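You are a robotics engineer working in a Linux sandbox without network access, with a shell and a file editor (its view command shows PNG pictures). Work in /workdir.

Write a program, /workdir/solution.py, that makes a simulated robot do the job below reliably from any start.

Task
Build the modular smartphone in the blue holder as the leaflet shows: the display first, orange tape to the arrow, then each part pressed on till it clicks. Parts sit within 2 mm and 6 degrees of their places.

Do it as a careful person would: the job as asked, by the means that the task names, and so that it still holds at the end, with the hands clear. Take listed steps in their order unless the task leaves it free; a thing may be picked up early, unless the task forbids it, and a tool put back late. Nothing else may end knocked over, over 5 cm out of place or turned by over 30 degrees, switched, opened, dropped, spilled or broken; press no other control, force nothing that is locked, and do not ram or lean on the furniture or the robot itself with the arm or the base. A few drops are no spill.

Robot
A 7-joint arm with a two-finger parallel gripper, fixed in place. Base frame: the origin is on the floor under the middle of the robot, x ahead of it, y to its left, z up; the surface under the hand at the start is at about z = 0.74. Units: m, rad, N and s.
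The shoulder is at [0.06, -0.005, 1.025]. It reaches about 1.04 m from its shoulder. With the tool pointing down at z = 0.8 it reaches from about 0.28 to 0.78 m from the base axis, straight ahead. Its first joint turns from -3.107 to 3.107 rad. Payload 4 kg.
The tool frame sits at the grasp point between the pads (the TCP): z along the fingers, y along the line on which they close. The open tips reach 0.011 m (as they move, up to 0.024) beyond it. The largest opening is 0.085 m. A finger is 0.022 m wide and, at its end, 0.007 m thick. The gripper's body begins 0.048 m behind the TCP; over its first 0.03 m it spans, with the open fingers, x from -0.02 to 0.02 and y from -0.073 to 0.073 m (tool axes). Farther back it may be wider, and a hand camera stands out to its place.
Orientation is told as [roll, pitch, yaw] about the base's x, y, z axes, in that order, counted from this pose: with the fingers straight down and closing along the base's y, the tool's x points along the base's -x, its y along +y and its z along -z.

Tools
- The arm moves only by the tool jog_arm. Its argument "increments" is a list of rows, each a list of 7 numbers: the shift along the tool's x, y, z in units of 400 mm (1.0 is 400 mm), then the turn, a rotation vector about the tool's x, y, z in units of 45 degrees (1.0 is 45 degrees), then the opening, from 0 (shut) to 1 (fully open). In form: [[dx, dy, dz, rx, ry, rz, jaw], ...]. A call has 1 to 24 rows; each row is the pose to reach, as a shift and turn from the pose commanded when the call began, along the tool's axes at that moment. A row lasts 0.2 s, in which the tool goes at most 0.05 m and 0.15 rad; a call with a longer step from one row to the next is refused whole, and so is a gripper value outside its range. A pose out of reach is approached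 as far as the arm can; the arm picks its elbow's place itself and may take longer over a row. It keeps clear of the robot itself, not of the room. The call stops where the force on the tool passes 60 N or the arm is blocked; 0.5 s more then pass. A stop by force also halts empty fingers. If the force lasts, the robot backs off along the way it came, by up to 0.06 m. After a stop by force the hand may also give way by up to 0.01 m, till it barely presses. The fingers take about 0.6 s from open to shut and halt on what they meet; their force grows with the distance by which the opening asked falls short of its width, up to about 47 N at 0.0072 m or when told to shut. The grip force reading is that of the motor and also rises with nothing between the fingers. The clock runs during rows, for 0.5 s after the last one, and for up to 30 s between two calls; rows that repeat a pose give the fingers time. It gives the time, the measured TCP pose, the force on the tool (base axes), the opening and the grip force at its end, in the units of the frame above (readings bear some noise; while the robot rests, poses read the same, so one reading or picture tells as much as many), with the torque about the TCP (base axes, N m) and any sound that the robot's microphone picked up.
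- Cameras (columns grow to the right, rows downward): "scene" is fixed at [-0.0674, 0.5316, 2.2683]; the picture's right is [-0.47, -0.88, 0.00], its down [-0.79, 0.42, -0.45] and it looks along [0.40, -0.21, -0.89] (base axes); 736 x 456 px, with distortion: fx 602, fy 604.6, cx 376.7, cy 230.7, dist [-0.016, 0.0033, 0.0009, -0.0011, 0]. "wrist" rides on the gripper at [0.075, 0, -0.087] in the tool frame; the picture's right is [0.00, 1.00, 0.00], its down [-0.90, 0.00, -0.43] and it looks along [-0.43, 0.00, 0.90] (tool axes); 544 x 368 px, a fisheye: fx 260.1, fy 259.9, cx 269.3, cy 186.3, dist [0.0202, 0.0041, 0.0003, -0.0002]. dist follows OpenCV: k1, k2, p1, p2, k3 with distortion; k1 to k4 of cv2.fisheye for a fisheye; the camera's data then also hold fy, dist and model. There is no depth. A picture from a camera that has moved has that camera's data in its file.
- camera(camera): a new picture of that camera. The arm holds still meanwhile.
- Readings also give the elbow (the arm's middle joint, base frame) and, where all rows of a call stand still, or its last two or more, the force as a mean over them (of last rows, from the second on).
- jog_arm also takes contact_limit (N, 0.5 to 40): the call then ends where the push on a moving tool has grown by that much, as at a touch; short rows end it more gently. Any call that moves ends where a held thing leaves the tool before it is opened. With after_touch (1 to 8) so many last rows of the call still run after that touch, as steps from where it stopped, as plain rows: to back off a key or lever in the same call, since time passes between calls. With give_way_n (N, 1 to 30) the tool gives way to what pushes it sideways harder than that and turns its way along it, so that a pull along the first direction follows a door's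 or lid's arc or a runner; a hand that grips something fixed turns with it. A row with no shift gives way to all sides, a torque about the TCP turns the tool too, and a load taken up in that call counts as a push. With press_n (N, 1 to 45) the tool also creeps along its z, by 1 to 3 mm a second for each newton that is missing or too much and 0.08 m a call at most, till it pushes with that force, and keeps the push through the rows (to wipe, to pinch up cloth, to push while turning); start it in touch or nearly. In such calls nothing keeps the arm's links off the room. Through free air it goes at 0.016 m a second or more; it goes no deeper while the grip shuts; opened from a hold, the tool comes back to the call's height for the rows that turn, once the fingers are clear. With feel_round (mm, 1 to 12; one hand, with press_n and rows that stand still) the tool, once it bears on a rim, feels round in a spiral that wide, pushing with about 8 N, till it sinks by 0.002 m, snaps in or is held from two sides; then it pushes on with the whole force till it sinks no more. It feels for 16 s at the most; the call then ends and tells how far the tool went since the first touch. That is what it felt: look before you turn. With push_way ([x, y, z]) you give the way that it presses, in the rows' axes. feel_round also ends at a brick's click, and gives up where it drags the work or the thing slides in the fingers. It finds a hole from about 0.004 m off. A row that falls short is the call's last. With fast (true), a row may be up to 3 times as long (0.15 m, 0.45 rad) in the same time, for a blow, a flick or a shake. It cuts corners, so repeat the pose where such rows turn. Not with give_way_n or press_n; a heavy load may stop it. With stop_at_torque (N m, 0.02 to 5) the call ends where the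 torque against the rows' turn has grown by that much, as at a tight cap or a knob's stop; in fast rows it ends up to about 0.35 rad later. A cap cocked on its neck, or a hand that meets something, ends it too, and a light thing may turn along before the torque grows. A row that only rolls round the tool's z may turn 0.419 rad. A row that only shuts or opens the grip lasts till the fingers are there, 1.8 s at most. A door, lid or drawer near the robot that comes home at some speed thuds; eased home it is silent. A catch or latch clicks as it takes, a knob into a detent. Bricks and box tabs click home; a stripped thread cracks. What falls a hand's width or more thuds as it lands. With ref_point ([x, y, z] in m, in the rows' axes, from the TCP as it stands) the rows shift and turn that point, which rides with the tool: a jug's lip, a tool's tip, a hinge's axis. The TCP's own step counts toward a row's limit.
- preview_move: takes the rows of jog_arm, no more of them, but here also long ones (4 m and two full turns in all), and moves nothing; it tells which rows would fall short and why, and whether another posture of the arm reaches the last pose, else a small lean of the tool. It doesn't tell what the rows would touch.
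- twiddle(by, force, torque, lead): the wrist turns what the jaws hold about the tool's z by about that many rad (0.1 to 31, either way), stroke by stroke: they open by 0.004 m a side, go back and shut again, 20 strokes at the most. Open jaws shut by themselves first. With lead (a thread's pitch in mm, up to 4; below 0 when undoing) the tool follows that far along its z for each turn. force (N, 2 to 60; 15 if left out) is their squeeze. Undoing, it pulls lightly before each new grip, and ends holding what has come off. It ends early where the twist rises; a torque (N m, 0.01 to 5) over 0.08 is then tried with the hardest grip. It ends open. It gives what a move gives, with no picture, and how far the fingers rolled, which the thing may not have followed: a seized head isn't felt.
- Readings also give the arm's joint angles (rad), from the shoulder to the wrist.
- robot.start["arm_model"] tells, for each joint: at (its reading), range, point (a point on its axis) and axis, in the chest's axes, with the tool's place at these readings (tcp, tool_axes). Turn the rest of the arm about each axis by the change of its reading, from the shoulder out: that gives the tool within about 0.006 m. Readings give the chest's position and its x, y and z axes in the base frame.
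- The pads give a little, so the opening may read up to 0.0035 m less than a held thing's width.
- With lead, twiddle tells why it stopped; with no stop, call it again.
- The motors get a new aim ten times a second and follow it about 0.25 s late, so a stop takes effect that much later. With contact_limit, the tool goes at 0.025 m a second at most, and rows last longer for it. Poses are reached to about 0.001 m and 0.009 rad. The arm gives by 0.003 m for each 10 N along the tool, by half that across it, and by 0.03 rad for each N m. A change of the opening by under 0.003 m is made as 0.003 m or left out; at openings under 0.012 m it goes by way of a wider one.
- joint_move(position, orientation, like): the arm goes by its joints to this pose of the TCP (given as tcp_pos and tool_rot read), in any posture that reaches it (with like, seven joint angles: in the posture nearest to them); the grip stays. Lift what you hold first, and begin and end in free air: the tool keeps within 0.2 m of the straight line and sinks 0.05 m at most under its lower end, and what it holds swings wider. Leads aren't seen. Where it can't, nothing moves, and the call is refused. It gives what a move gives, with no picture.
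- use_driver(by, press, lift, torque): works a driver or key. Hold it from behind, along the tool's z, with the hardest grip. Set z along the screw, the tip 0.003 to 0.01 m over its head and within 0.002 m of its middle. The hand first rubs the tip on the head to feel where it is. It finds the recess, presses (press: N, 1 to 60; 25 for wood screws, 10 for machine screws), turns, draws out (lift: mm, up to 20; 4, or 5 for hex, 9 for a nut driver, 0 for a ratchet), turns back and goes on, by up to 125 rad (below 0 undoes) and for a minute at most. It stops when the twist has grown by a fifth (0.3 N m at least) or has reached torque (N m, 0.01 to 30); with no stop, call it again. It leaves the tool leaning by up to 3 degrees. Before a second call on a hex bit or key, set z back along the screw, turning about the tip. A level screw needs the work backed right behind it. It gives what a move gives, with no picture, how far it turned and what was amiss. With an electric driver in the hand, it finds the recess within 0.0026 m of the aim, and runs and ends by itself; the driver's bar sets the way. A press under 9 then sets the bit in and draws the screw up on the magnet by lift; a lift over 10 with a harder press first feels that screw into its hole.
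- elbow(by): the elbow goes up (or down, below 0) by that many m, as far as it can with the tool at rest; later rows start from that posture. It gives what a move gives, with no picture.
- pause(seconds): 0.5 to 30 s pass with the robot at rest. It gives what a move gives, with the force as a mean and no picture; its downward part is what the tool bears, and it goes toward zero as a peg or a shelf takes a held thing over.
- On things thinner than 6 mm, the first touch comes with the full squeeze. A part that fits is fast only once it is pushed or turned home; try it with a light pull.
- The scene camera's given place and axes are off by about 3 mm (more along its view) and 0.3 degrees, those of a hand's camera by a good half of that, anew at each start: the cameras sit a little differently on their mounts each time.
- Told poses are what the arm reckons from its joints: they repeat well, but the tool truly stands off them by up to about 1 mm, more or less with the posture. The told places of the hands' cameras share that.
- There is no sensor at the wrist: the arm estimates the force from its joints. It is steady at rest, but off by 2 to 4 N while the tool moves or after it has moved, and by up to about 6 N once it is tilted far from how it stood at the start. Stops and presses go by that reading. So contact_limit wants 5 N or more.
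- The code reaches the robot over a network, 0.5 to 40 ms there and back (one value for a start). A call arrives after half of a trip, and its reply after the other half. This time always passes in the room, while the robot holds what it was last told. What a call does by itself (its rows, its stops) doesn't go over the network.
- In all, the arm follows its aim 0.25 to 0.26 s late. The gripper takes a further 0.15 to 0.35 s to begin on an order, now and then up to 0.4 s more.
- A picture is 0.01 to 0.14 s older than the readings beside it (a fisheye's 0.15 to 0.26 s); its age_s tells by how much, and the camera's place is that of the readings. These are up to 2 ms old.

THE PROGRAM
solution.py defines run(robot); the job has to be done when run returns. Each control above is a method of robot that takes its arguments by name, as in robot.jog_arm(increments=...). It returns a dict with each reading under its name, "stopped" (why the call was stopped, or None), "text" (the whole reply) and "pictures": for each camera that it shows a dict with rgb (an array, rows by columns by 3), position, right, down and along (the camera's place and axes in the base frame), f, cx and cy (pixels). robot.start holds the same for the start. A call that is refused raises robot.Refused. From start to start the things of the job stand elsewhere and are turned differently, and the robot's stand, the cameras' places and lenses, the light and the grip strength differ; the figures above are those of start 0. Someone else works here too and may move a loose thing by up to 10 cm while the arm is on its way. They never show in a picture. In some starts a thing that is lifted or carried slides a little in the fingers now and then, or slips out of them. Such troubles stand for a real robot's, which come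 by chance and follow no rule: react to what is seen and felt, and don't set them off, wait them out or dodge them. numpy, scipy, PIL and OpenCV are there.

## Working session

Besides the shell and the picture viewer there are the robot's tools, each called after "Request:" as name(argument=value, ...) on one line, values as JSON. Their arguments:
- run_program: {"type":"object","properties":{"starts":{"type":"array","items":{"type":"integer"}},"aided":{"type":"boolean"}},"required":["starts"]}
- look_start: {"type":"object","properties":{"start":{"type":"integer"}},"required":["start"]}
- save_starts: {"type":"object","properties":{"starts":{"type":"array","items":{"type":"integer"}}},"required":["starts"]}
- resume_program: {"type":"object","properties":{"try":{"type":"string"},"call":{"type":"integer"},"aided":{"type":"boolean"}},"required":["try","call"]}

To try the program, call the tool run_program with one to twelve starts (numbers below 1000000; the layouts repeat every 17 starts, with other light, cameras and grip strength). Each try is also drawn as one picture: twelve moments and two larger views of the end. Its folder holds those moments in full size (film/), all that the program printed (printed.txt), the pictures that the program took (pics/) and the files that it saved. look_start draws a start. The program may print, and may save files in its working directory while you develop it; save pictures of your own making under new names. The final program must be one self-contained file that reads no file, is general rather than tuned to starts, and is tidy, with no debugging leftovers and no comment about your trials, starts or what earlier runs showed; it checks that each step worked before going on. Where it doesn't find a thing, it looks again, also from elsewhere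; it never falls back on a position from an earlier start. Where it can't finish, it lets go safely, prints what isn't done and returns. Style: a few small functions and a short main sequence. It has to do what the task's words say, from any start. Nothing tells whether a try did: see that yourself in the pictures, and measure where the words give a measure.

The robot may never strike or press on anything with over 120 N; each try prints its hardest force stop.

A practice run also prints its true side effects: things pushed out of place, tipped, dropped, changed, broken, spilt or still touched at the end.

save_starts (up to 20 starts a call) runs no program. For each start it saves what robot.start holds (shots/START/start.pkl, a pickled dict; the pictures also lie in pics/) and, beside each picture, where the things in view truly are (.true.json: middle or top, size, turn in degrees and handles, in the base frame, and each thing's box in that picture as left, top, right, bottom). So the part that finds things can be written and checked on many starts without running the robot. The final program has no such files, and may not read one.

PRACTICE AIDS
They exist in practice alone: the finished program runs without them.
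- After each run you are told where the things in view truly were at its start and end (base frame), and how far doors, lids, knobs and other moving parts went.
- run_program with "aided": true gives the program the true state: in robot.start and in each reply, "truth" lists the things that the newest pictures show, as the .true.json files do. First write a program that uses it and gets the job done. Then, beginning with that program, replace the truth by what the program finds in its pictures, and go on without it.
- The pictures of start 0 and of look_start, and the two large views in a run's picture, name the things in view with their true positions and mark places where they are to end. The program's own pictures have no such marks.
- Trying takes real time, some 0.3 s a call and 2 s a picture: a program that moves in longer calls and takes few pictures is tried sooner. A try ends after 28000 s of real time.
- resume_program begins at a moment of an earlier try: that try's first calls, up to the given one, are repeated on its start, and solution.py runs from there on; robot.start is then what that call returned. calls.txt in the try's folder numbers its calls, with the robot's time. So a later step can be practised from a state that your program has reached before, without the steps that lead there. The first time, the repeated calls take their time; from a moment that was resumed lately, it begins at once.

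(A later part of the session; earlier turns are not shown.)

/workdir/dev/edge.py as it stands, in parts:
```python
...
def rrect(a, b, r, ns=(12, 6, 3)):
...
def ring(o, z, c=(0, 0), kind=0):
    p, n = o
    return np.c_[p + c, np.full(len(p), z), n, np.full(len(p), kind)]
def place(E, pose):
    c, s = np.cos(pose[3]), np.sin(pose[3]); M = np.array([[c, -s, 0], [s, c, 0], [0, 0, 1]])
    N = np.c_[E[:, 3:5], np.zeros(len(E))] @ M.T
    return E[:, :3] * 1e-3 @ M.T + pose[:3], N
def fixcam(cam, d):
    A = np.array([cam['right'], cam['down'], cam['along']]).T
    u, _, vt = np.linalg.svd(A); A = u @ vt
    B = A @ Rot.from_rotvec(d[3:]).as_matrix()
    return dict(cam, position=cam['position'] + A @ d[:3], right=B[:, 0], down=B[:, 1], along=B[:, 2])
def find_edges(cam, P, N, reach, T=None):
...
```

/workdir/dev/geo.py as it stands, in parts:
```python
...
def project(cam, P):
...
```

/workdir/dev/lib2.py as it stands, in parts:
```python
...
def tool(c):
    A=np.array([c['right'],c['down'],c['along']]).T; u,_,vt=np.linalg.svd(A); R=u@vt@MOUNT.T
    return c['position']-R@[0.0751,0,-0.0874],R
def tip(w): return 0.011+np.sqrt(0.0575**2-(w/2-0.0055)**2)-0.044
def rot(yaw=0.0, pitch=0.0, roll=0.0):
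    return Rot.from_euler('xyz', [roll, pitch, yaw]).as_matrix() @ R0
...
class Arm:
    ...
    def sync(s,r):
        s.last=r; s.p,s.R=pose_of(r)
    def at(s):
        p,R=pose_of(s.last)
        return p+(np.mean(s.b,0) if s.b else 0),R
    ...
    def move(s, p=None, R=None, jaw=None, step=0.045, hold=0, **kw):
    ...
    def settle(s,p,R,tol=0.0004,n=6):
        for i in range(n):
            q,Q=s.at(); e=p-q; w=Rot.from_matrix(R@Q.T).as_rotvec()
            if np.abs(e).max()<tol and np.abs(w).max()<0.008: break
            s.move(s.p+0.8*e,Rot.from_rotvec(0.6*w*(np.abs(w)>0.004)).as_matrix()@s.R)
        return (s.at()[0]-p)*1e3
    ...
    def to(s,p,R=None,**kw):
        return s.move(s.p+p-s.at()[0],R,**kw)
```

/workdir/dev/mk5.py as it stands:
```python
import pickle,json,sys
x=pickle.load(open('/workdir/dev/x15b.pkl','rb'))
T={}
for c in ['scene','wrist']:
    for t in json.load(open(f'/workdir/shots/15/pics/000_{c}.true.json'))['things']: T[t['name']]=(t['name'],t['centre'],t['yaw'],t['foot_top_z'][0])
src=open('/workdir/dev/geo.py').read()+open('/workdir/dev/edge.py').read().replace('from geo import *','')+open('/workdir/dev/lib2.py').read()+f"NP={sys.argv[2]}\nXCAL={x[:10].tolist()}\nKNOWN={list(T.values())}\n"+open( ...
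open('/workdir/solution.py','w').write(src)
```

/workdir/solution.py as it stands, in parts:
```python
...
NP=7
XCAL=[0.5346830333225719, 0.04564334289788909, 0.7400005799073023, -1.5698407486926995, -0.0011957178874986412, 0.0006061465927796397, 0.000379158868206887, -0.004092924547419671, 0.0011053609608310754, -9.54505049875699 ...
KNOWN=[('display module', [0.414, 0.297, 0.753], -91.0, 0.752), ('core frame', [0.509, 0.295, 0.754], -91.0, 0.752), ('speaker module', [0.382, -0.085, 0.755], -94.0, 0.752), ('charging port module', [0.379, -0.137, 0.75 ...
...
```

```bash
cd /workdir; sed -n '83,106p' runs/010_start15/calls.txt; cat >> dev/lib2.py <<'EOF'
SHOULDER=np.array([0.06,-0.005,1.025])
def press(a,limit,step=4.0,verbose=True,ref=None):
    p0,R0_=a.p.copy(),a.R.copy(); f0=np.array(a.last['wrist_force']); q0=a.at()[0]
    arms=[q0-SHOULDER,q0-np.array(a.last['elbow'])]
    w=[np.cross(r,[0,0,1.0])/1300 for r in arms]
    d=sum(np.cross(x,r) for x,r in zip(w,arms))+[0,0,0.0003]; w=sum(w)
    L=[]; load=0; free=0; snap=False
    for k in range(40):
        F=np.array(a.last['wrist_force'])-f0
        if F[2]>limit: break
        sunk=q0[2]-a.at()[0][2]
        travel=(k+1)*step*d[2]; load=max(0,(travel-sunk)/d[2]-step/2) if F[2]>2.5 else 0
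        r=a.move(p0-[d[0]*load,d[1]*load,travel],Rot.from_rotvec(-w*load).as_matrix()@R0_,hold=1)
        F=np.array(r['wrist_force'])-f0
        L.append('%s%s'%(((a.at()[0]-(q0 if ref is None else ref))*1e3).round(1),F.round(0).astype(int)))
        if 'heard' in r: snap=True; L.append('SNAP'); break
        if r['stopped']: L.append('STOP'); break
    if verbose: print('    ',' '.join(L).replace('  ',' ').replace('[ ','['))
    z=a.at()[0][2]
    a.move(p0+[0,0,z-q0[2]],R0_,hold=1)
    return snap
EOF
cat > dev/exp7.py <<'EOF'
PARTS=[('vibration motor',12,12,6,6,-54,-18,5.8,'u',3,(0,0)),('charging port module',16,14,6,1,-54,-2.1,5.8,'u',3,(1.2,0)),('speaker module',16,16,6,1.5,-54,16,5.8,'u',3,(0,1.2)),
 ('module bracket',18,53,5,1,-54,0,8,'u',0.5,(0,0)),('logic board',41,52,1.6,1,42.7,0,5.8,'v',-1.0,(1.0,0)),
 ('sim holder',12,14,5,1,29.9,-17,7,'u',2,(0,0)),('radio shield',12,9,5,1,29.9,-2.1,7,'u',2,(0,0)),('processor shield',12,18,5,1,29.9,15,7,'u',2,(0,0)),
 ('earpiece module',12,16,5,1,55.5,-16,7,'u',2,(0,-1.5)),('zoom camera',12,11,5,1,55.5,1.1,7,'u',2,(0,0)),('wide camera',12,14,5,1,55.5,17,7,'u',2,(0,0)),
 ('slim battery',56,42,6,1,-10,0,5.8,'v',3,(0,0)),('charging coil',40,46,5,1,-12,0,7.5,'v',1.5,(0,0)),('teal back shell',134,60,10,7,0,0,5.5,'v',3,(0,0)),
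 ('camera bezel',17,33,4,3,55.5,9,15.5,'u',1,(0,0)),('lens ring',14,14,4,7,55.5,17,19.5,'u',1.2,(0,0)),('lens ring',14,14,4,7,55.5,1.1,19.5,'u',1.2,(0,0))]
def run(robot):
    a = Arm(robot)
    X=np.array(XCAL); H=X[:4]
    def truth(name):
        for q in a.truth or []:
            if q['name']==name:
                d=np.array(q['centre'])-H[:3]; print('    TRUTH',q['yaw'],q['tilt'],q['foot_top_z'],'uv',round(-d[1]*1e3,1),round(d[0]*1e3,1))
    T=KNOWN+[('camera bezel',[0.552,-0.174,0.754],-94,0.752),('lens ring',[0.638,0.014,0.742],-90,0.74),('lens ring',[0.516,-0.142,0.747],-90,0.745)]
    a.sync(robot.pause(seconds=0.5)); a.snap('a'); a.move([a.p[0],a.p[1],0.82],rot(-np.pi/2),jaw=1)
    try:
      for name,A,B,h,rad,su,sv,sz,axis,low,(du,dv) in PARTS[NP:]:
        t=[t for t in T if t[0]==name][0]; T.remove(t)
        pose=np.r_[t[1][:2],t[3],np.radians(t[2])]
        turn=-np.pi/2 if axis=='u' else 0
        w=(A if axis=='u' else B)*1e-3
        a.move([pose[0],pose[1],0.81],rot(pose[3]+turn),jaw=1.0,hold=2)
        c=fixcam(a.snap('look '+name),X[4:10])
        E=np.vstack([ring(rrect(A,B,rad,(10,10,3 if rad>2 else 0)),h,kind=2),ring(rrect(A,B,rad,(10,10,3 if rad>2 else 0)),0 if name not in('module bracket','charging coil') else h-1,kind=1)])
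        p0=pose.copy()
        for reach in(2.5,2,1.5):
            P,N=place(E,pose); facing=((c['position']-P)*N).sum(1)>0
            q,n,ok=find_edges(c,P,N,reach); ok&=np.where(E[:,5]==1,facing,~facing)
            s=least_squares(lambda y:np.r_[((project(c,place(E,np.r_[y[:2],pose[2],y[2]])[0])-q)*n).sum(1)[ok],(y[2]-p0[3])*30],pose[[0,1,3]],x_scale=[1e-3,1e-3,1e-2],loss='cauchy',f_scale=0.4)
            pose[[0,1,3]]=s.x
        print(name,'fit-truth',((pose-p0)*1e3).round(2),np.median(abs(s.fun)).round(2))
        R=rot(pose[3]+turn); g=np.r_[pose[:2],pose[2]+low*1e-3+tip(w)-0.0004]
        a.move(g+[0,0,0.008],R,jaw=w+0.008,hold=3)
        a.to(g+[0,0,0.001]); e=a.settle(g,R)
        a.move(jaw=w-0.008,hold=4); gp,gR=tool(a.snap('gripped '+name)); off=gR.T@(pose[:3]-gp)
        print('    gripped err',(gp-g)*1e3,a.last['gripper_width'],a.last['grasp_force'])
        a.move([a.p[0],a.p[1],0.815],hold=1); a.snap('held '+name)
        S=place(np.array([[su+du,sv+dv,16+sz,0,0,0.]]),H)[0][0]
        R=rot(H[3]+turn); off[1]=0; g=S-R@off
        a.move([g[0],g[1],0.815],R,step=0.025)
        if a.last['stopped']: return
        a.move(g+[0,0,0.005]); e=a.settle(g+[0,0,0.005],R); a.snap('aim '+name)
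        snap=press(a,3 if low<0 else 42,ref=g)
        a.snap('set '+name); truth(name)
        a.move(jaw=w+0.004,hold=3)
        a.move([a.p[0],a.p[1],0.81]); a.snap('placed '+name); truth(name)
        if snap: continue
        g=S+[0,0,h*1e-3+tip(0)-0.0004]
        a.move(g+[0,0,0.012],jaw=0,hold=4); a.settle(g+[0,0,0.004],R)
        press(a,50,ref=g)
        a.move([a.p[0],a.p[1],0.81],jaw=1,hold=2); a.snap('pressed '+name); truth(name)
    finally:
        pickle.dump(a.shots, open('shots.pkl', 'wb')); pickle.dump(a.log, open('log.pkl', 'wb'))
EOF
python3 dev/mk5.py exp7 0
```

```text
83 80.6 s jog_arm
84 80.6 s camera
85 81.7 s pause
86 81.7 s camera
87 83.3 s jog_arm
88 84.0 s jog_arm
89 84.8 s jog_arm
90 85.5 s jog_arm
91 86.2 s jog_arm
92 87.3 s jog_arm
93 88.8 s jog_arm
94 89.7 s jog_arm
95 90.7 s jog_arm
96 91.6 s jog_arm
97 92.5 s jog_arm
98 93.5 s jog_arm
99 94.4 s jog_arm
100 95.4 s jog_arm
101 96.3 s jog_arm
102 97.0 s jog_arm
103 97.1 s camera
104 98.6 s jog_arm
105 99.3 s jog_arm
106 100.1 s jog_arm
```

Request:
resume_program(try="010_start15", call=103, aided=true)

```text
start 15: the program ran to its end; ended at 302 s after 224 calls; force stops 0; side effects: none; picture: runs/011_start15/film.png
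truly, at the start (base frame, m): display module middle [0.414, 0.297, 0.753], turned -91.0 degrees; core frame middle [0.509, 0.295, 0.754], turned -91.0 degrees; speaker module middle [0.382, -0.085, 0.755], turned -94.0 degrees; charging port module middle [0.379, -0.137, 0.755], turned -94.0 degrees; vibration motor middle [0.375, -0.188, 0.755], turned -94.0 degrees; module bracket middle [0.546, -0.252, 0.754], turned -94.0 degrees; logic board middle [0.412, 0.183, 0.753], turned -91.0 degrees; processor shield middle [0.372, -0.24, 0.754], turned -94.0 degrees; radio shield middle [0.437, -0.088, 0.754], turned -94.0 degrees; sim holder middle [0.434, -0.14, 0.754], turned -94.0 degrees; wide camera middle [0.43, -0.192, 0.754], turned -94.0 degrees; zoom camera middle [0.427, -0.244, 0.754], turned -94.0 degrees; earpiece module middle [0.492, -0.092, 0.754], turned -94.0 degrees; slim battery middle [0.507, 0.181, 0.755], turned -91.0 degrees; charging coil middle [0.602, 0.18, 0.754], turned -91.0 degrees; teal back shell middle [0.604, 0.294, 0.755], turned -91.0 degrees
truly, at the end (base frame, m): display module middle [0.535, 0.045, 0.757], turned -90.0 degrees; core frame middle [0.535, 0.045, 0.761], turned -90.0 degrees; speaker module middle [0.551, 0.099, 0.764], turned -90.0 degrees; charging port module middle [0.533, 0.099, 0.764], turned -90.0 degrees; vibration motor middle [0.517, 0.099, 0.764], turned -90.0 degrees; module bracket middle [0.535, 0.099, 0.766], turned -90.0 degrees; logic board middle [0.535, 0.003, 0.763], turned -90.0 degrees; processor shield middle [0.437, -0.175, 0.754], turned 109.0 degrees; radio shield middle [0.533, 0.015, 0.766], turned -90.0 degrees; sim holder middle [0.518, 0.015, 0.766], turned -90.0 degrees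; wide camera middle [0.43, -0.192, 0.754], turned -94.0 degrees; zoom camera middle [0.427, -0.244, 0.754], turned -94.0 degrees; earpiece module middle [0.492, -0.092, 0.754], turned -94.0 degrees; slim battery middle [0.507, 0.181, 0.755], turned -91.0 degrees; charging coil middle [0.602, 0.18, 0.754], turned -91.0 degrees; teal back shell middle [0.604, 0.294, 0.755], turned -91.0 degrees
-1.1][2 2 9] SNAP
    TRUTH -90.0 0 [0.761, 0.768] uv -53.4 -1.7
    TRUTH -90.0 0 [0.761, 0.768] uv -53.4 -1.7
speaker module fit-truth [-0.19  1.32  0.    4.53] 0.17
    gripped err [0.47 0.67 0.39] 0.016 51.3
   TEXT ['heard: snap']
     [0. 0.1 2.7][0 0 0] [-0.3 -0.3 0.7][-3 0 1] [-0.2 -0.2 0.5][-4 -1 5] [-0.2 -0.2 0.5][-4 0 8] [-0.3 -0.1 0.4][-3 0 10] [-0.2 -0.1 0.4][-4 -1 14] [-0.2 -0.1 0.3][-4 -1 16] [-0.2 0.2 -0. ][-3 0 19] [-0.7 0.1 -0.6][-4 -1 22] SNAP
    TRUTH -90.0 0 [0.761, 0.768] uv -53.4 17.3
    TRUTH -90.0 0 [0.761, 0.768] uv -53.4 17.3
module bracket fit-truth [-0.28  1.26  0.    2.8 ] 0.15
    gripped err [ 0.13  0.15 -0.43] 0.018 49.6
   TEXT ['heard: snap']
     [-0.1 0.1 3.3][1 0 0] [0.5 0.1 1.1][0 1 0] [0.6 0.1 1. ][-1 0 4] [0.6 0.2 0.9][-1 0 7] [0.4 -0.4 0.7][-1 0 12] [0.2 -0.3 -0.2][0 0 12] SNAP
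    TRUTH -90.0 0 [0.764, 0.769] uv -53.4 0.3
    TRUTH -90.0 0 [0.764, 0.769] uv -53.4 0.3
logic board fit-truth [ 0.07  0.11  0.   18.17] 0.47
    gripped err [-0.51 -0.52  0.37] 0.052 69.5
     [0.6 -0.3 2.5][0 0 0] [0.4 0. 1.2][0 1 2] [0.4 0. 1. ][0 1 5]
    TRUTH -91.0 0 [0.763, 0.766] uv 43.6 0.3
    TRUTH -90.0 0 [0.762, 0.765] uv 43.6 0.3
   TEXT ['heard: snap']
     [0.1 -0.1 2. ][-1 -1 0] [0.5 -0.1 1.8][-2 0 3] [0.5 -0.1 1.6][-2 0 7] [0.4 -0.1 1.6][0 0 10] [0.4 -0.1 1.5][-2 0 14] [0.3 0.1 1.5][-1 0 15] [0.3 0.1 1.5][-2 0 19] [0.3 0.1 1.4][-1 0 21] [0.4 0.1 1.3][-2 0 26] [0.6 -0.  1.3][-2 1 28] [0.4 0.2 0.2][-1 2 31] SNAP
    TRUTH -90.0 0 [0.761, 0.764] uv 43.6 0.3
sim holder fit-truth [-0.61  0.62  0.   -1.65] 0.11
    gripped err [0.22 0.57 0.27] 0.012 45.4
   TEXT ['heard: snap']
     [-0.3 0.1 2.5][0 2 0] [-0.  0.1 1.5][0 3 0] [0.5 0.1 1.2][-1 3 4] [0.5 0.3 1. ][0 2 8] [0.4 0.5 0.9][-1 2 10] [-0.1 0.1 -0.1][0 2 13] SNAP
    TRUTH -90.0 0 [0.763, 0.768] uv 30.6 -16.7
    TRUTH -90.0 0 [0.763, 0.768] uv 30.6 -16.7
radio shield fit-truth [-0.08  0.49  0.   -1.04] 0.07
    gripped err [ 0.09 -0.14  0.66] 0.012 45.3
   TEXT ['heard: snap']
     [-0. -0.1 3. ][-1 0 1] [-0.1 0.1 1.8][-1 0 3] [-0.2 0.1 1.5][-2 0 6] [-0.  0.2 1.1][-1 0 9] [-0.  0.2 1.1][-2 -1 12] [-0.  0.2 1. ][-2 -1 16] [-0.  0.2 0.9][-1 -1 19] [0.1 0.2 0.6][-2 0 21] SNAP
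    TRUTH -90.0 0 [0.763, 0.769] uv 30.6 -1.7
    TRUTH -90.0 0 [0.763, 0.768] uv 30.6 -1.7
processor shield fit-truth [-0.4   1.    0.   -7.24] 0.06
    gripped err [-0.57  0.35 -0.41] 0.012 44.3
   TEXT ['stopped in row 6: the held thing left the tool; the commanded pose is now the measured one']
```

```bash
cd /workdir; head -14 runs/011_start15/printed.txt; python3 -c "
import pickle,cv2,numpy as np
L=pickle.load(open('runs/011_start15/log.pkl','rb'))
for l in L[-3:]: print(l[0].round(4),{k:l[3][k] for k in ('time_s','tcp_pos','tool_rot','wrist_force','gripper_width','grasp_force')},l[3].get('heard'))
S=pickle.load(open('runs/011_start15/shots.pkl','rb'))
D={s[0]:s[1]['rgb'] for s in S}
pick=['held '+n for n in ['vibration motor','charging port module','speaker module','module bracket','logic board','sim holder','radio shield','processor shield']]+['aim '+n for n in ['vibration motor','charging port module','speaker module','module bracket','logic board','sim holder','radio shield']]+['placed radio shield']
ims=[cv2.resize(D[n][130:290,190:350],None,fx=2.5,fy=2.5,interpolation=cv2.INTER_CUBIC) for n in pick]
im=np.vstack([np.hstack(ims[i:i+4]) for i in (0,4,8,12)])
cv2.imwrite('view/a.png',im[...,::-1])
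"
```

```text
vibration motor fit-truth [-0.67  0.74  0.    0.07] 0.19
    gripped err [-0.02 -0.    0.11] 0.012 42.5
   TEXT ['heard: snap']
     [0.6 0.5 3.3][0 0 0] [-0.  0.3 1.1][1 0 0] [0.1 0.4 0.1][1 0 2] [0.2 0.3 0. ][1 0 6] [-0.1 0.3 -0.6][-1 -1 8] SNAP
    TRUTH -90.0 1 [0.761, 0.768] uv -53.4 -17.7
    TRUTH -90.0 0 [0.761, 0.768] uv -53.4 -17.7
charging port module fit-truth [-0.46  1.1   0.   -0.29] 0.15
    gripped err [-0.07 -0.33  0.5 ] 0.016 46.9
   TEXT ['heard: snap']
     [-0.4 0.3 2.6][1 0 0] [-0.2 0.3 0.5][1 1 0] [0.1 0.3 0.2][0 1 3] [0.3 0.2 0.1][0 1 7] [0.4 0.7 -1.1][2 2 9] SNAP
    TRUTH -90.0 0 [0.761, 0.768] uv -53.4 -1.7
    TRUTH -90.0 0 [0.761, 0.768] uv -53.4 -1.7
speaker module fit-truth [-0.19  1.32  0.    4.53] 0.17
    gripped err [0.47 0.67 0.39] 0.016 51.3
[ 0.3712 -0.2385  0.7774] {'time_s': 298.9, 'tcp_pos': [0.3715, -0.2396, 0.7778], 'tool_rot': [-0.002, 0.0, 3.065], 'wrist_force': [-1.3, 1.7, -0.4], 'gripper_width': 0.012, 'grasp_force': 44.3} None
[ 0.3712 -0.2385  0.815 ] {'time_s': 299.9, 'tcp_pos': [0.3719, -0.2392, 0.8155], 'tool_rot': [-0.002, 0.0, 3.067], 'wrist_force': [-1.2, 2.1, 0.7], 'gripper_width': 0.012, 'grasp_force': 44.6} None
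[0.5491 0.0158 0.815 ] {'time_s': 301.5, 'tcp_pos': [0.4437, -0.1367, 0.8149], 'tool_rot': [0.003, -0.003, 3.093], 'wrist_force': [-2.0, 1.8, 2.6], 'gripper_width': 0.0044, 'grasp_force': 0.1} None
```

View /workdir/view/a.png

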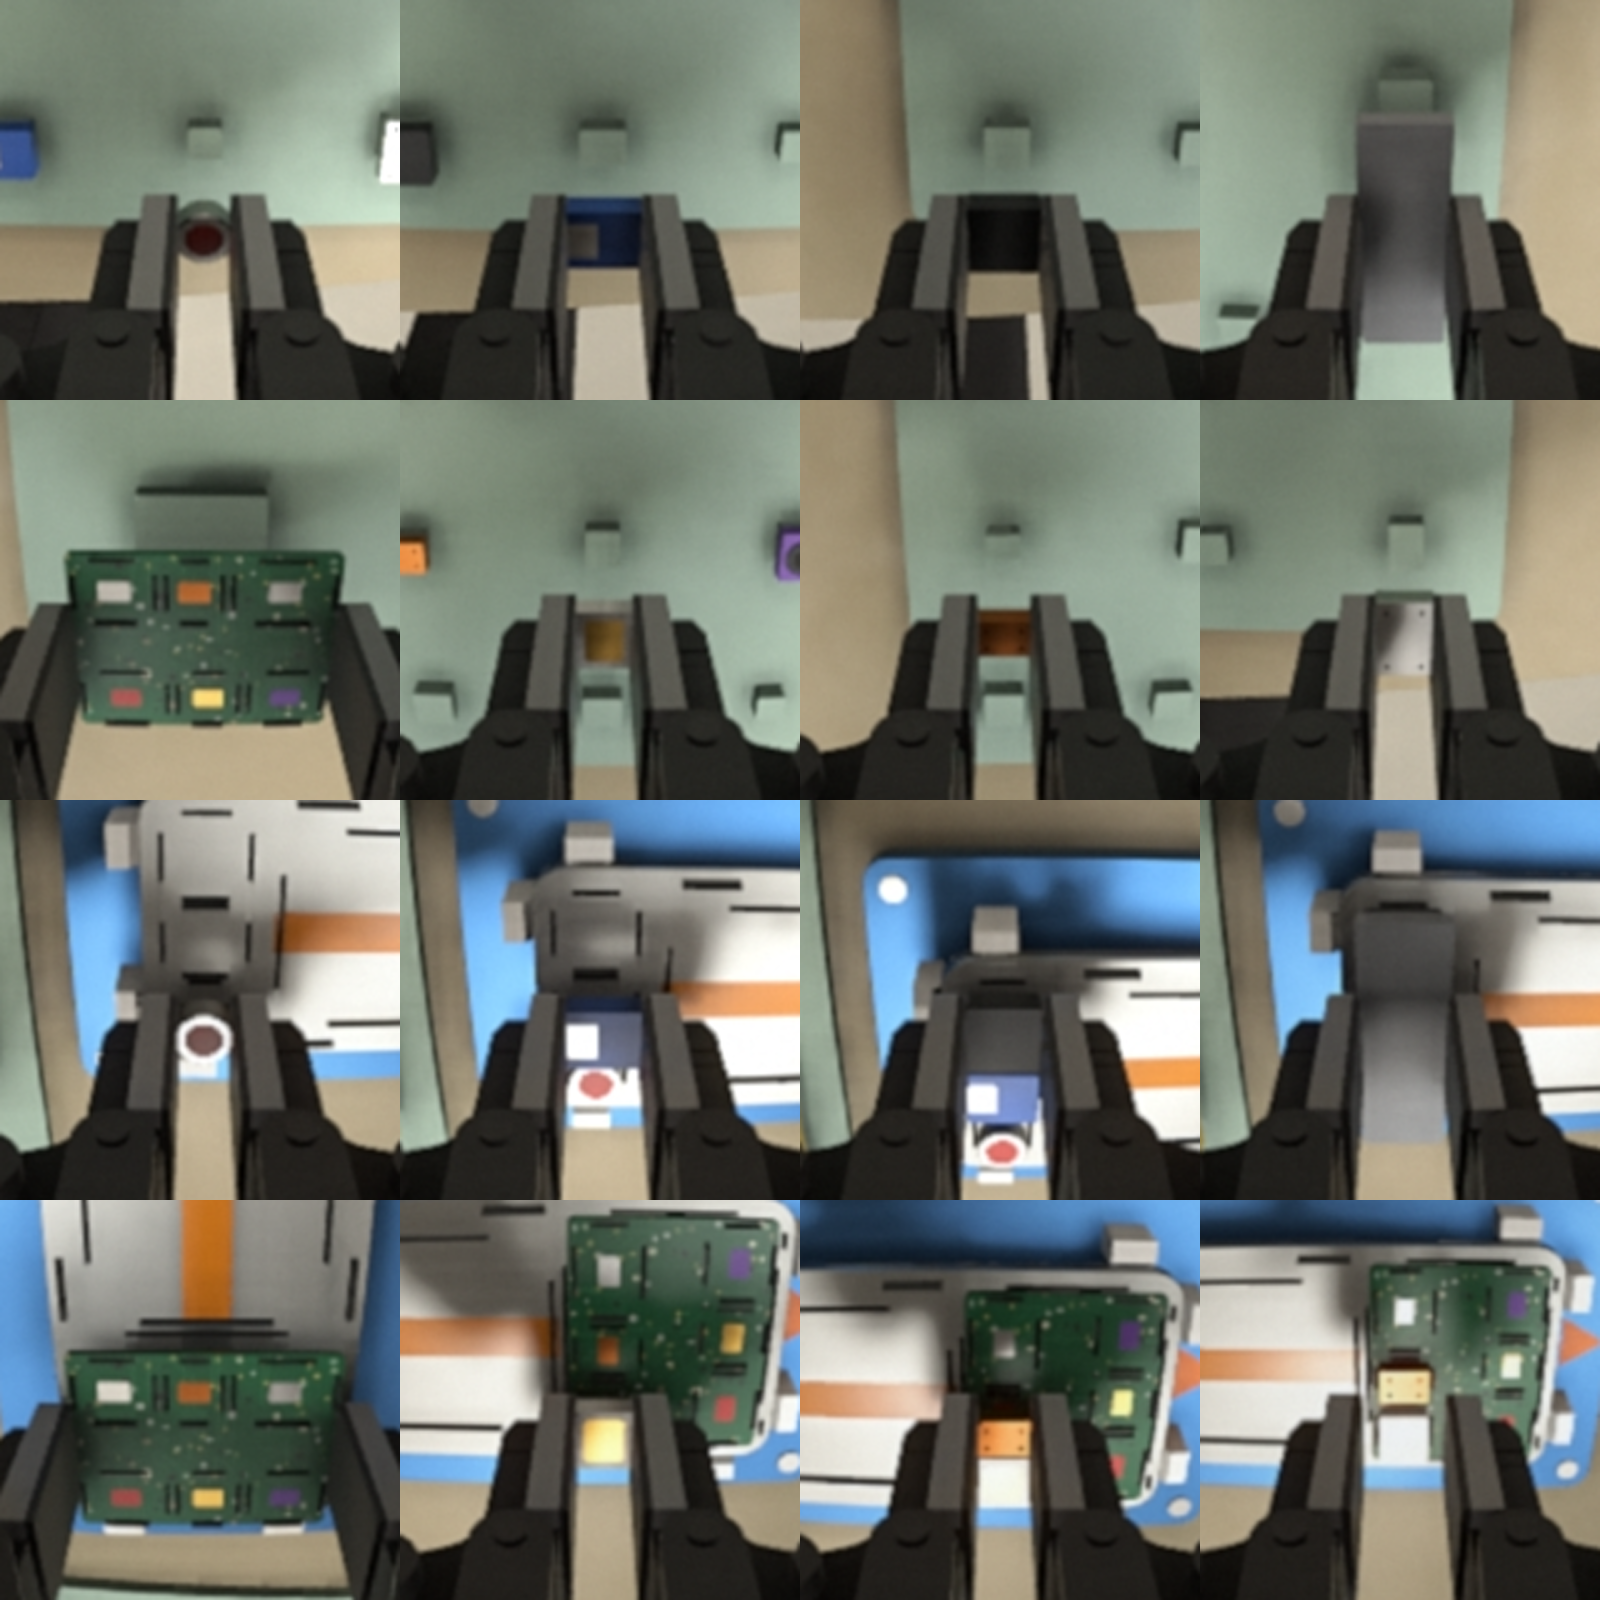

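```bash
cd /workdir; tail -14 runs/011_start15/calls.txt; sed -i 's/a.move(\[a.p\[0\],a.p\[1\],0.815\],hold=1)/a.move([a.p[0],a.p[1],0.805],hold=1)/; s/a.move(\[g\[0\],g\[1\],0.815\],R,step=0.025)/a.move([g[0],g[1],max(0.805,g[2]+0.01)],R,step=0.025)/; s/a.move(\[a.p\[0\],a.p\[1\],0.82\],rot(-np.pi\/2),jaw=1)/a.move([a.p[0],a.p[1],0.82],jaw=1)/' dev/exp7.py; python3 dev/mk5.py exp7 8
```

```text
314 289.7 s jog_arm
315 290.4 s jog_arm
316 290.5 s camera
317 292.8 s jog_arm
318 292.9 s camera
319 294.7 s jog_arm
320 295.5 s jog_arm
321 296.2 s jog_arm
322 297.0 s jog_arm
323 298.9 s jog_arm
324 298.9 s camera
325 299.9 s jog_arm
326 299.9 s camera
327 301.5 s jog_arm
```

Request:
resume_program(try="011_start15", call=316, aided=true)

```text
start 15: the program ran to its end; ended at 322 s after 36 calls; force stops 0; side effects: none; picture: runs/012_start15/film.png
truly, at the start (base frame, m): display module middle [0.414, 0.297, 0.753], turned -91.0 degrees; core frame middle [0.509, 0.295, 0.754], turned -91.0 degrees; speaker module middle [0.382, -0.085, 0.755], turned -94.0 degrees; charging port module middle [0.379, -0.137, 0.755], turned -94.0 degrees; vibration motor middle [0.375, -0.188, 0.755], turned -94.0 degrees; module bracket middle [0.546, -0.252, 0.754], turned -94.0 degrees; logic board middle [0.412, 0.183, 0.753], turned -91.0 degrees; processor shield middle [0.372, -0.24, 0.754], turned -94.0 degrees; radio shield middle [0.437, -0.088, 0.754], turned -94.0 degrees; sim holder middle [0.434, -0.14, 0.754], turned -94.0 degrees; wide camera middle [0.43, -0.192, 0.754], turned -94.0 degrees; zoom camera middle [0.427, -0.244, 0.754], turned -94.0 degrees; earpiece module middle [0.492, -0.092, 0.754], turned -94.0 degrees; slim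 battery middle [0.507, 0.181, 0.755], turned -91.0 degrees; charging coil middle [0.602, 0.18, 0.754], turned -91.0 degrees; teal back shell middle [0.604, 0.294, 0.755], turned -91.0 degrees
truly, at the end (base frame, m): display module middle [0.535, 0.045, 0.757], turned -90.0 degrees; core frame middle [0.535, 0.045, 0.761], turned -90.0 degrees; speaker module middle [0.551, 0.099, 0.764], turned -90.0 degrees; charging port module middle [0.533, 0.099, 0.764], turned -90.0 degrees; vibration motor middle [0.517, 0.099, 0.764], turned -90.0 degrees; module bracket middle [0.535, 0.099, 0.766], turned -90.0 degrees; logic board middle [0.535, 0.002, 0.763], turned -90.0 degrees; processor shield middle [0.372, -0.24, 0.754], turned -94.0 degrees; radio shield middle [0.533, 0.015, 0.766], turned -90.0 degrees; sim holder middle [0.518, 0.015, 0.766], turned -90.0 degrees; wide camera middle [0.43, -0.192, 0.754], turned -94.0 degrees; zoom camera middle [0.451, -0.176, 0.747], turned 92.0 degrees; earpiece module middle [0.519, -0.01, 0.766], turned -90.0 degrees; slim battery middle [0.507, 0.181, 0.755], turned -91.0 degrees; charging coil middle [0.602, 0.18, 0.754], turned -91.0 degrees; teal back shell middle [0.604, 0.294, 0.755], turned -91.0 degrees
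earpiece module fit-truth [-0.17  0.78  0.    4.97] 0.23
    gripped err [0.27 0.26 0.34] 0.012 44.0
   TEXT ['heard: snap']
     [-0.8 -0.1 3.1][0 1 -1] [0.5 0.2 1.1][2 -1 -1] [0.5 -0.  0.9][2 0 3] [0.5 -0.  0.7][1 0 6] [1. -0.1 -0.2][2 -1 8] SNAP
    TRUTH -90.0 0 [0.763, 0.768] uv 55.6 -15.7
    TRUTH -90.0 0 [0.763, 0.768] uv 55.6 -15.7
zoom camera fit-truth [0.88 0.84 0.   0.98] 0.24
    gripped err [-0.29 -0.06  0.31] 0.012 50.7
   TEXT ['stopped in row 5: the held thing left the tool; the commanded pose is now the measured one']
```

```bash
cd /workdir; ls runs/012_start15/film runs/012_start15; python3 -c "
import pickle,cv2,numpy as np
L=pickle.load(open('runs/012_start15/log.pkl','rb'))
for l in L[-3:]: print(l[0].round(4),{k:l[3][k] for k in ('time_s','tcp_pos','tool_rot','wrist_force','gripper_width','grasp_force')},l[3].get('heard'))
print(L[-1][3]['text'])
"; cat > dev/exp8.py <<'EOF'
def run(robot):
    a = Arm(robot); a.sync(robot.pause(seconds=1))
    a.move([0.44,-0.17,0.81],jaw=1,hold=2); a.snap('a'); print([t for t in a.truth if t['name'] in('zoom camera','processor shield')])
    pickle.dump(a.shots, open('shots.pkl', 'wb'))
EOF
python3 dev/mk5.py exp8 8; tail -1 runs/012_start15/calls.txt
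```

```text
runs/012_start15:
calls.txt
film
film.png
log.pkl
pics
printed.txt
shots.pkl
solution.py

runs/012_start15/film:
00_97s.png
01_109s.png
02_122s.png
03_136s.png
04_154s.png
05_171s.png
06_191s.png
07_212s.png
08_236s.png
09_263s.png
10_293s.png
11_322s.png
[ 0.4283 -0.2443  0.7793] {'time_s': 319.8, 'tcp_pos': [0.4278, -0.2439, 0.7784], 'tool_rot': [0.002, 0.003, 3.074], 'wrist_force': [-1.9, 2.5, 2.1], 'gripper_width': 0.012, 'grasp_force': 50.7} None
[ 0.4283 -0.2443  0.805 ] {'time_s': 320.8, 'tcp_pos': [0.4286, -0.2446, 0.8043], 'tool_rot': [-0.002, 0.0, 3.072], 'wrist_force': [-1.4, 2.5, -0.5], 'gripper_width': 0.012, 'grasp_force': 50.2} None
[ 0.5356 -0.0099  0.805 ] {'time_s': 322.2, 'tcp_pos': [0.4671, -0.1594, 0.8042], 'tool_rot': [0.002, -0.002, 3.098], 'wrist_force': [0.2, 2.0, 1.1], 'gripper_width': 0.0036, 'grasp_force': 0.0} None
time_s: 322.2
tcp_pos: [0.4671, -0.1594, 0.8042]
tool_rot: [0.002, -0.002, 3.098]
wrist_force: [0.2, 2.0, 1.1]
ft_torque: [-0.19, 0.01, -0.17]
gripper_width: 0.0036
grasp_force: 0.0
joint angles: [-0.243, 0.632, 0.192, 1.869, -0.182, 0.656, 0.499]
elbow: [0.301, -0.065, 1.3629]
joints allow a turn about the tool's z of: [4.363, -3.665]
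chest position: [-0.0001, -0.0001, 1.0248]
chest axes: [[1.0, 0.0, 0.0], [0.0, 1.0, 0.0], [0.0, 0.0, 1.0]]
stopped in row 5: the held thing left the tool; the commanded pose is now the measured one
352 322.2 s jog_arm
```

Request:
resume_program(try="012_start15", call=352, aided=true)

```text
start 15: the program ran to its end; ended at 327 s after 3 calls; force stops 0; side effects: none; picture: runs/013_start15/film.png
truly, at the start (base frame, m): display module middle [0.414, 0.297, 0.753], turned -91.0 degrees; core frame middle [0.509, 0.295, 0.754], turned -91.0 degrees; speaker module middle [0.382, -0.085, 0.755], turned -94.0 degrees; charging port module middle [0.379, -0.137, 0.755], turned -94.0 degrees; vibration motor middle [0.375, -0.188, 0.755], turned -94.0 degrees; module bracket middle [0.546, -0.252, 0.754], turned -94.0 degrees; logic board middle [0.412, 0.183, 0.753], turned -91.0 degrees; processor shield middle [0.372, -0.24, 0.754], turned -94.0 degrees; radio shield middle [0.437, -0.088, 0.754], turned -94.0 degrees; sim holder middle [0.434, -0.14, 0.754], turned -94.0 degrees; wide camera middle [0.43, -0.192, 0.754], turned -94.0 degrees; zoom camera middle [0.427, -0.244, 0.754], turned -94.0 degrees; earpiece module middle [0.492, -0.092, 0.754], turned -94.0 degrees; slim battery middle [0.507, 0.181, 0.755], turned -91.0 degrees; charging coil middle [0.602, 0.18, 0.754], turned -91.0 degrees; teal back shell middle [0.604, 0.294, 0.755], turned -91.0 degrees
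truly, at the end (base frame, m): 
[]
```

```bash
cd /workdir; python3 -c "
import pickle,cv2,numpy as np
S=pickle.load(open('runs/013_start15/shots.pkl','rb'))
print(S[0][2])
cv2.imwrite('view/a.png',cv2.resize(S[0][1]['rgb'],None,fx=2.5,fy=2.5,interpolation=cv2.INTER_CUBIC)[...,::-1])
"
```

```text
[]
```

View /workdir/view/a.png

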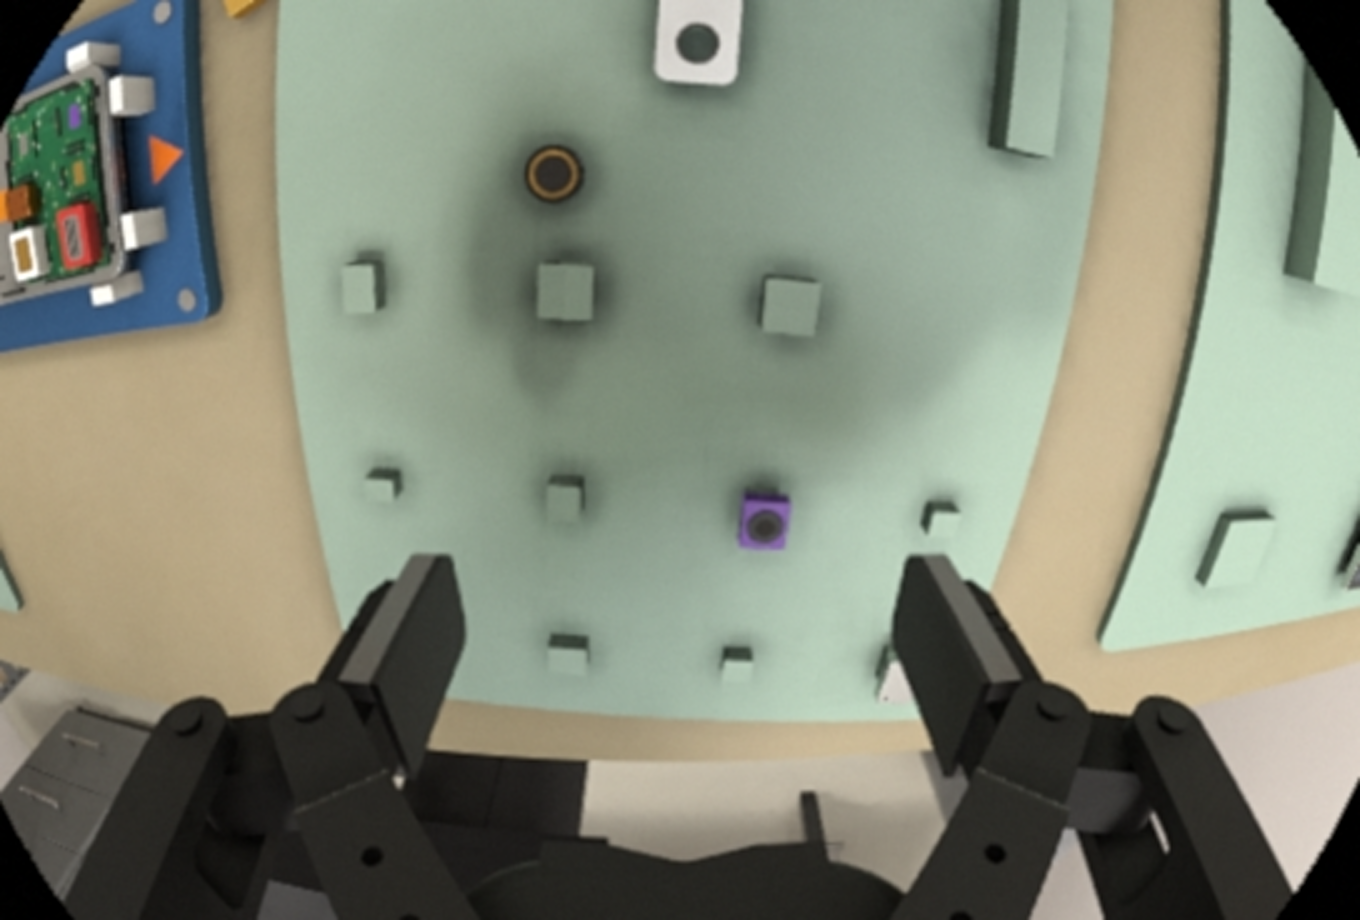

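```bash
cd /workdir; python3 -c "
import cv2,numpy as np
a=cv2.imread('runs/013_start15/film.png'); b=cv2.imread('runs/012_start15/film.png'); print(a.shape,b.shape)
h=a.shape[0]; cv2.imwrite('view/a.png',np.vstack([b[int(h*0.55):],a[int(h*0.55):]]))
"; tail -5 runs/013_start15/calls.txt
```

```text
(1000, 1280, 3) (1000, 1280, 3)
351 320.9 s camera
352 323.6 s jog_arm
353 325.1 s pause
354 327.1 s jog_arm
355 327.1 s camera
```

View /workdir/view/a.png

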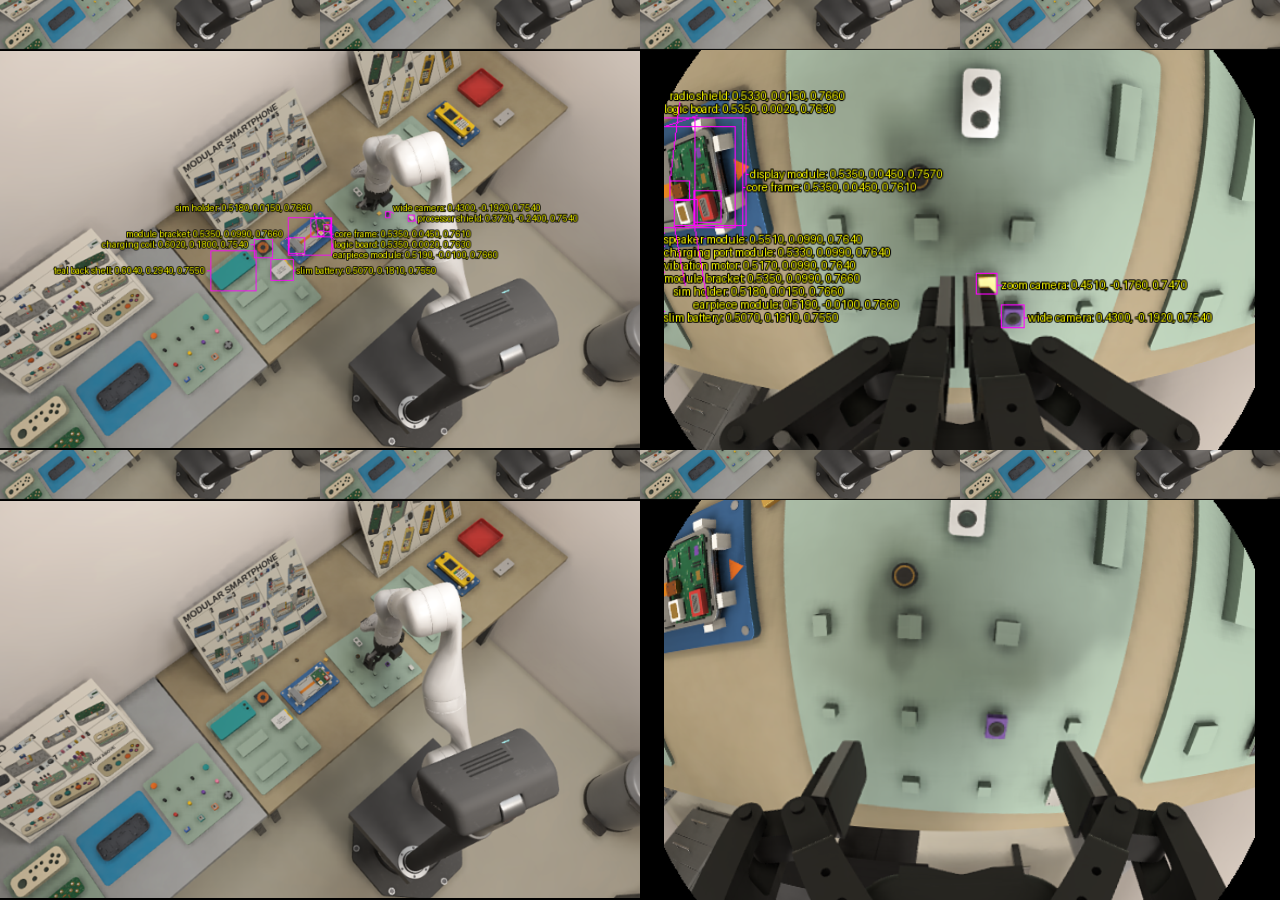

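```bash
cd /workdir; sed -n '338,346p' runs/012_start15/calls.txt; sed -i "s/if a.last\['stopped'\]: return/if a.last['stopped']:\n            a.move(jaw=1,hold=3); a.snap('drop'); truth(name); continue/; s/a.move(jaw=w-0.008,hold=4)/a.move(jaw=w-0.003,hold=4)/" dev/exp7.py; python3 dev/mk5.py exp7 9
```

```text
338 309.6 s jog_arm
339 309.6 s camera
340 311.4 s jog_arm
341 312.1 s jog_arm
342 312.2 s camera
343 314.3 s jog_arm
344 314.4 s camera
345 316.2 s jog_arm
346 316.9 s jog_arm
```

Request:
resume_program(try="012_start15", call=342, aided=true)

```text
start 15: the program ran to its end; ended at 658 s after 380 calls; force stops 0; side effects: none; picture: runs/014_start15/film.png
truly, at the start (base frame, m): display module middle [0.414, 0.297, 0.753], turned -91.0 degrees; core frame middle [0.509, 0.295, 0.754], turned -91.0 degrees; speaker module middle [0.382, -0.085, 0.755], turned -94.0 degrees; charging port module middle [0.379, -0.137, 0.755], turned -94.0 degrees; vibration motor middle [0.375, -0.188, 0.755], turned -94.0 degrees; module bracket middle [0.546, -0.252, 0.754], turned -94.0 degrees; logic board middle [0.412, 0.183, 0.753], turned -91.0 degrees; processor shield middle [0.372, -0.24, 0.754], turned -94.0 degrees; radio shield middle [0.437, -0.088, 0.754], turned -94.0 degrees; sim holder middle [0.434, -0.14, 0.754], turned -94.0 degrees; wide camera middle [0.43, -0.192, 0.754], turned -94.0 degrees; zoom camera middle [0.427, -0.244, 0.754], turned -94.0 degrees; earpiece module middle [0.492, -0.092, 0.754], turned -94.0 degrees; slim battery middle [0.507, 0.181, 0.755], turned -91.0 degrees; charging coil middle [0.602, 0.18, 0.754], turned -91.0 degrees; teal back shell middle [0.604, 0.294, 0.755], turned -91.0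 degrees
truly, at the end (base frame, m): display module middle [0.535, 0.045, 0.757], turned -90.0 degrees; core frame middle [0.535, 0.045, 0.761], turned -90.0 degrees; zoom camera middle [0.524, -0.058, 0.742], turned 22.0 degrees; teal back shell middle [0.535, 0.045, 0.766], turned -90.0 degrees; camera bezel middle [0.552, -0.175, 0.754], turned -94.0 degrees; lens ring middle [0.552, -0.011, 0.773], turned 115.0 degrees; lens ring middle [0.534, -0.01, 0.773], turned 7.0 degrees; module parts board middle [0.472, -0.168, 0.748], turned -94.0 degrees; phone leaflet middle [0.789, 0.045, 0.873], turned -90.0 degrees; housing parts board middle [0.508, 0.255, 0.749], turned -91.0 degrees; spares board middle [0.51, -0.425, 0.749], turned -90.0 degrees
1 0 0] [0.2 0.1 0.4][0 -1 0] [0.3 0.2 -1.4][0 0 0] [0.2 -0.1 -3.4][0 0 0] [0.6 -0.2 -4.9][0 0 0] [0.6 -0.2 -5. ][-1 0 6] [0.4 0.6 -5.9][0 1 5] [0.4 0.8 -5.9][0 0 10] [0.4 0.8 -6. ][0 0 13] [0.5 0.8 -6. ][-1 0 17] [0.4 0.8 -6.1][0 0 20] [0.4 0.8 -6.2][-1 0 23] [0.5 0.8 -6.3][0 0 27] [0.5 0.8 -6.3][-1 0 30] [0.4 0.8 -6.4][0 0 33] [0.4 0.8 -6.4][-1 0 37] [0.5 0.8 -6.4][-1 0 40] [0.2 0.7 -6.4][-2 0 44]
    TRUTH 116.0 0 [0.771, 0.776] uv 55.6 18.3
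    TRUTH 4.0 0 [0.745, 0.749] uv 186.6 -18.7
    TRUTH 116.0 0 [0.771, 0.775] uv 56.6 18.3
    TRUTH 4.0 0 [0.745, 0.749] uv 186.6 -18.7
     [-0.3 -0.1 2.2][0 1 1] [0.3 0.1 -0. ][0 1 0] [0.5 0.2 -2.1][-1 0 0] [0.4 -0. -4.3][-1 1 1] [0.8 -0.1 -4.8][-1 0 3] [0.9 -0.2 -4.9][-1 0 5] [1. -0.3 -5. ][-2 0 15] [1. -0.3 -5.2][-2 0 12] [0.9 -0.3 -5.2][0 0 16] [0.9 -0.3 -5.3][-1 0 19] [1. -0.4 -5.4][-1 -1 22] [0.9 -0.5 -5.4][-2 0 26] [0.9 -0.4 -5.4][-2 -1 29] [0.9 -0.3 -5.5][-2 0 33] [0.9 -0.3 -5.5][-2 0 36] [0.9 -0.3 -5.5][-3 0 40] [0.9 -0.4 -5.6][-2 0 42] [0.9 -0.4 -5.6][-2 -1 45] [0.8 -0.4 -5.6][-2 0 49] [0.9 -0.3 -5.7][-3 0 54]
    TRUTH 115.0 0 [0.771, 0.775] uv 56.6 17.3
    TRUTH 4.0 0 [0.745, 0.749] uv 186.6 -18.7
lens ring fit-truth [ 1.6  -1.15  0.   -0.01] 0.17
    gripped err [-0.3  -0.17  0.22] 0.0136 12.6
     [0.3 -0.1 3.1][0 0 0] [0.2 0.6 0.9][-1 0 -1] [0.2 0.6 -1. ][-1 1 -1] [0.1 0.4 -2.9][-1 1 -1] [0.2 0.5 -4.7][-1 1 -1] [0.6 0.4 -5.2][-1 0 2] [0.6 0.4 -5.2][-3 0 5] [0.5 0.4 -5.4][0 0 8] [0.6 0.4 -5.5][0 0 11] [0.6 0.4 -5.6][-1 0 15] [0.5 0.4 -5.6][-1 0 19] [0.5 0.4 -5.6][-1 0 22] [0.7 0.4 -5.7][-2 0 25] [0.5 0.1 -6. ][-2 -1 28] [0.5 0.1 -6. ][-2 0 30] [0.5 0.1 -6.1][-2 -1 34] [0.5 0.1 -6.1][-3 -1 38] [0.5 0.1 -6.2][-2 -1 41] [0.6 0.2 -6.2][-3 -1 45]
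    TRUTH 115.0 0 [0.771, 0.775] uv 56.6 17.3
    TRUTH 5.0 0 [0.771, 0.776] uv 55.6 0.3
    TRUTH 115.0 0 [0.771, 0.775] uv 56.6 17.3
    TRUTH 7.0 0 [0.771, 0.775] uv 55.6 0.3
     [-0.3 0.1 2.1][0 0 0] [-0.6 0.6 -0.1][-1 0 0] [0.1 0.6 -1.2][-1 2 0] [-0.2 0.6 -3.3][-1 0 0] [-0.  0.5 -4.6][-1 0 2] [-0.  0.5 -4.8][-2 0 6] [-0.1 0.5 -4.8][-1 0 9] [-0.  0.5 -5. ][-2 0 13] [-0.  0.5 -5. ][-1 1 14] [-0.1 0.5 -5. ][-1 0 18] [-0.  0.4 -5.1][-3 -1 22] [-0.  0.4 -5.1][-1 -1 25] [-0.  0.4 -5.1][-2 -1 28] [-0.1 0.2 -5.2][-2 0 32] [-0.2 0.2 -5.2][-2 -2 35] [-0.2 0.2 -5.3][-3 -1 39] [-0.1 0.1 -5.3][-2 -1 42] [-0.  0.2 -5.3][-3 -1 46] [-0.1 0.2 -5.4][-2 -1 50] [-0.1 0.2 -5.4][-3 -1 54]
    TRUTH 115.0 0 [0.771, 0.775] uv 56.6 17.3
    TRUTH 7.0 0 [0.771, 0.775] uv 55.6 -0.7
```

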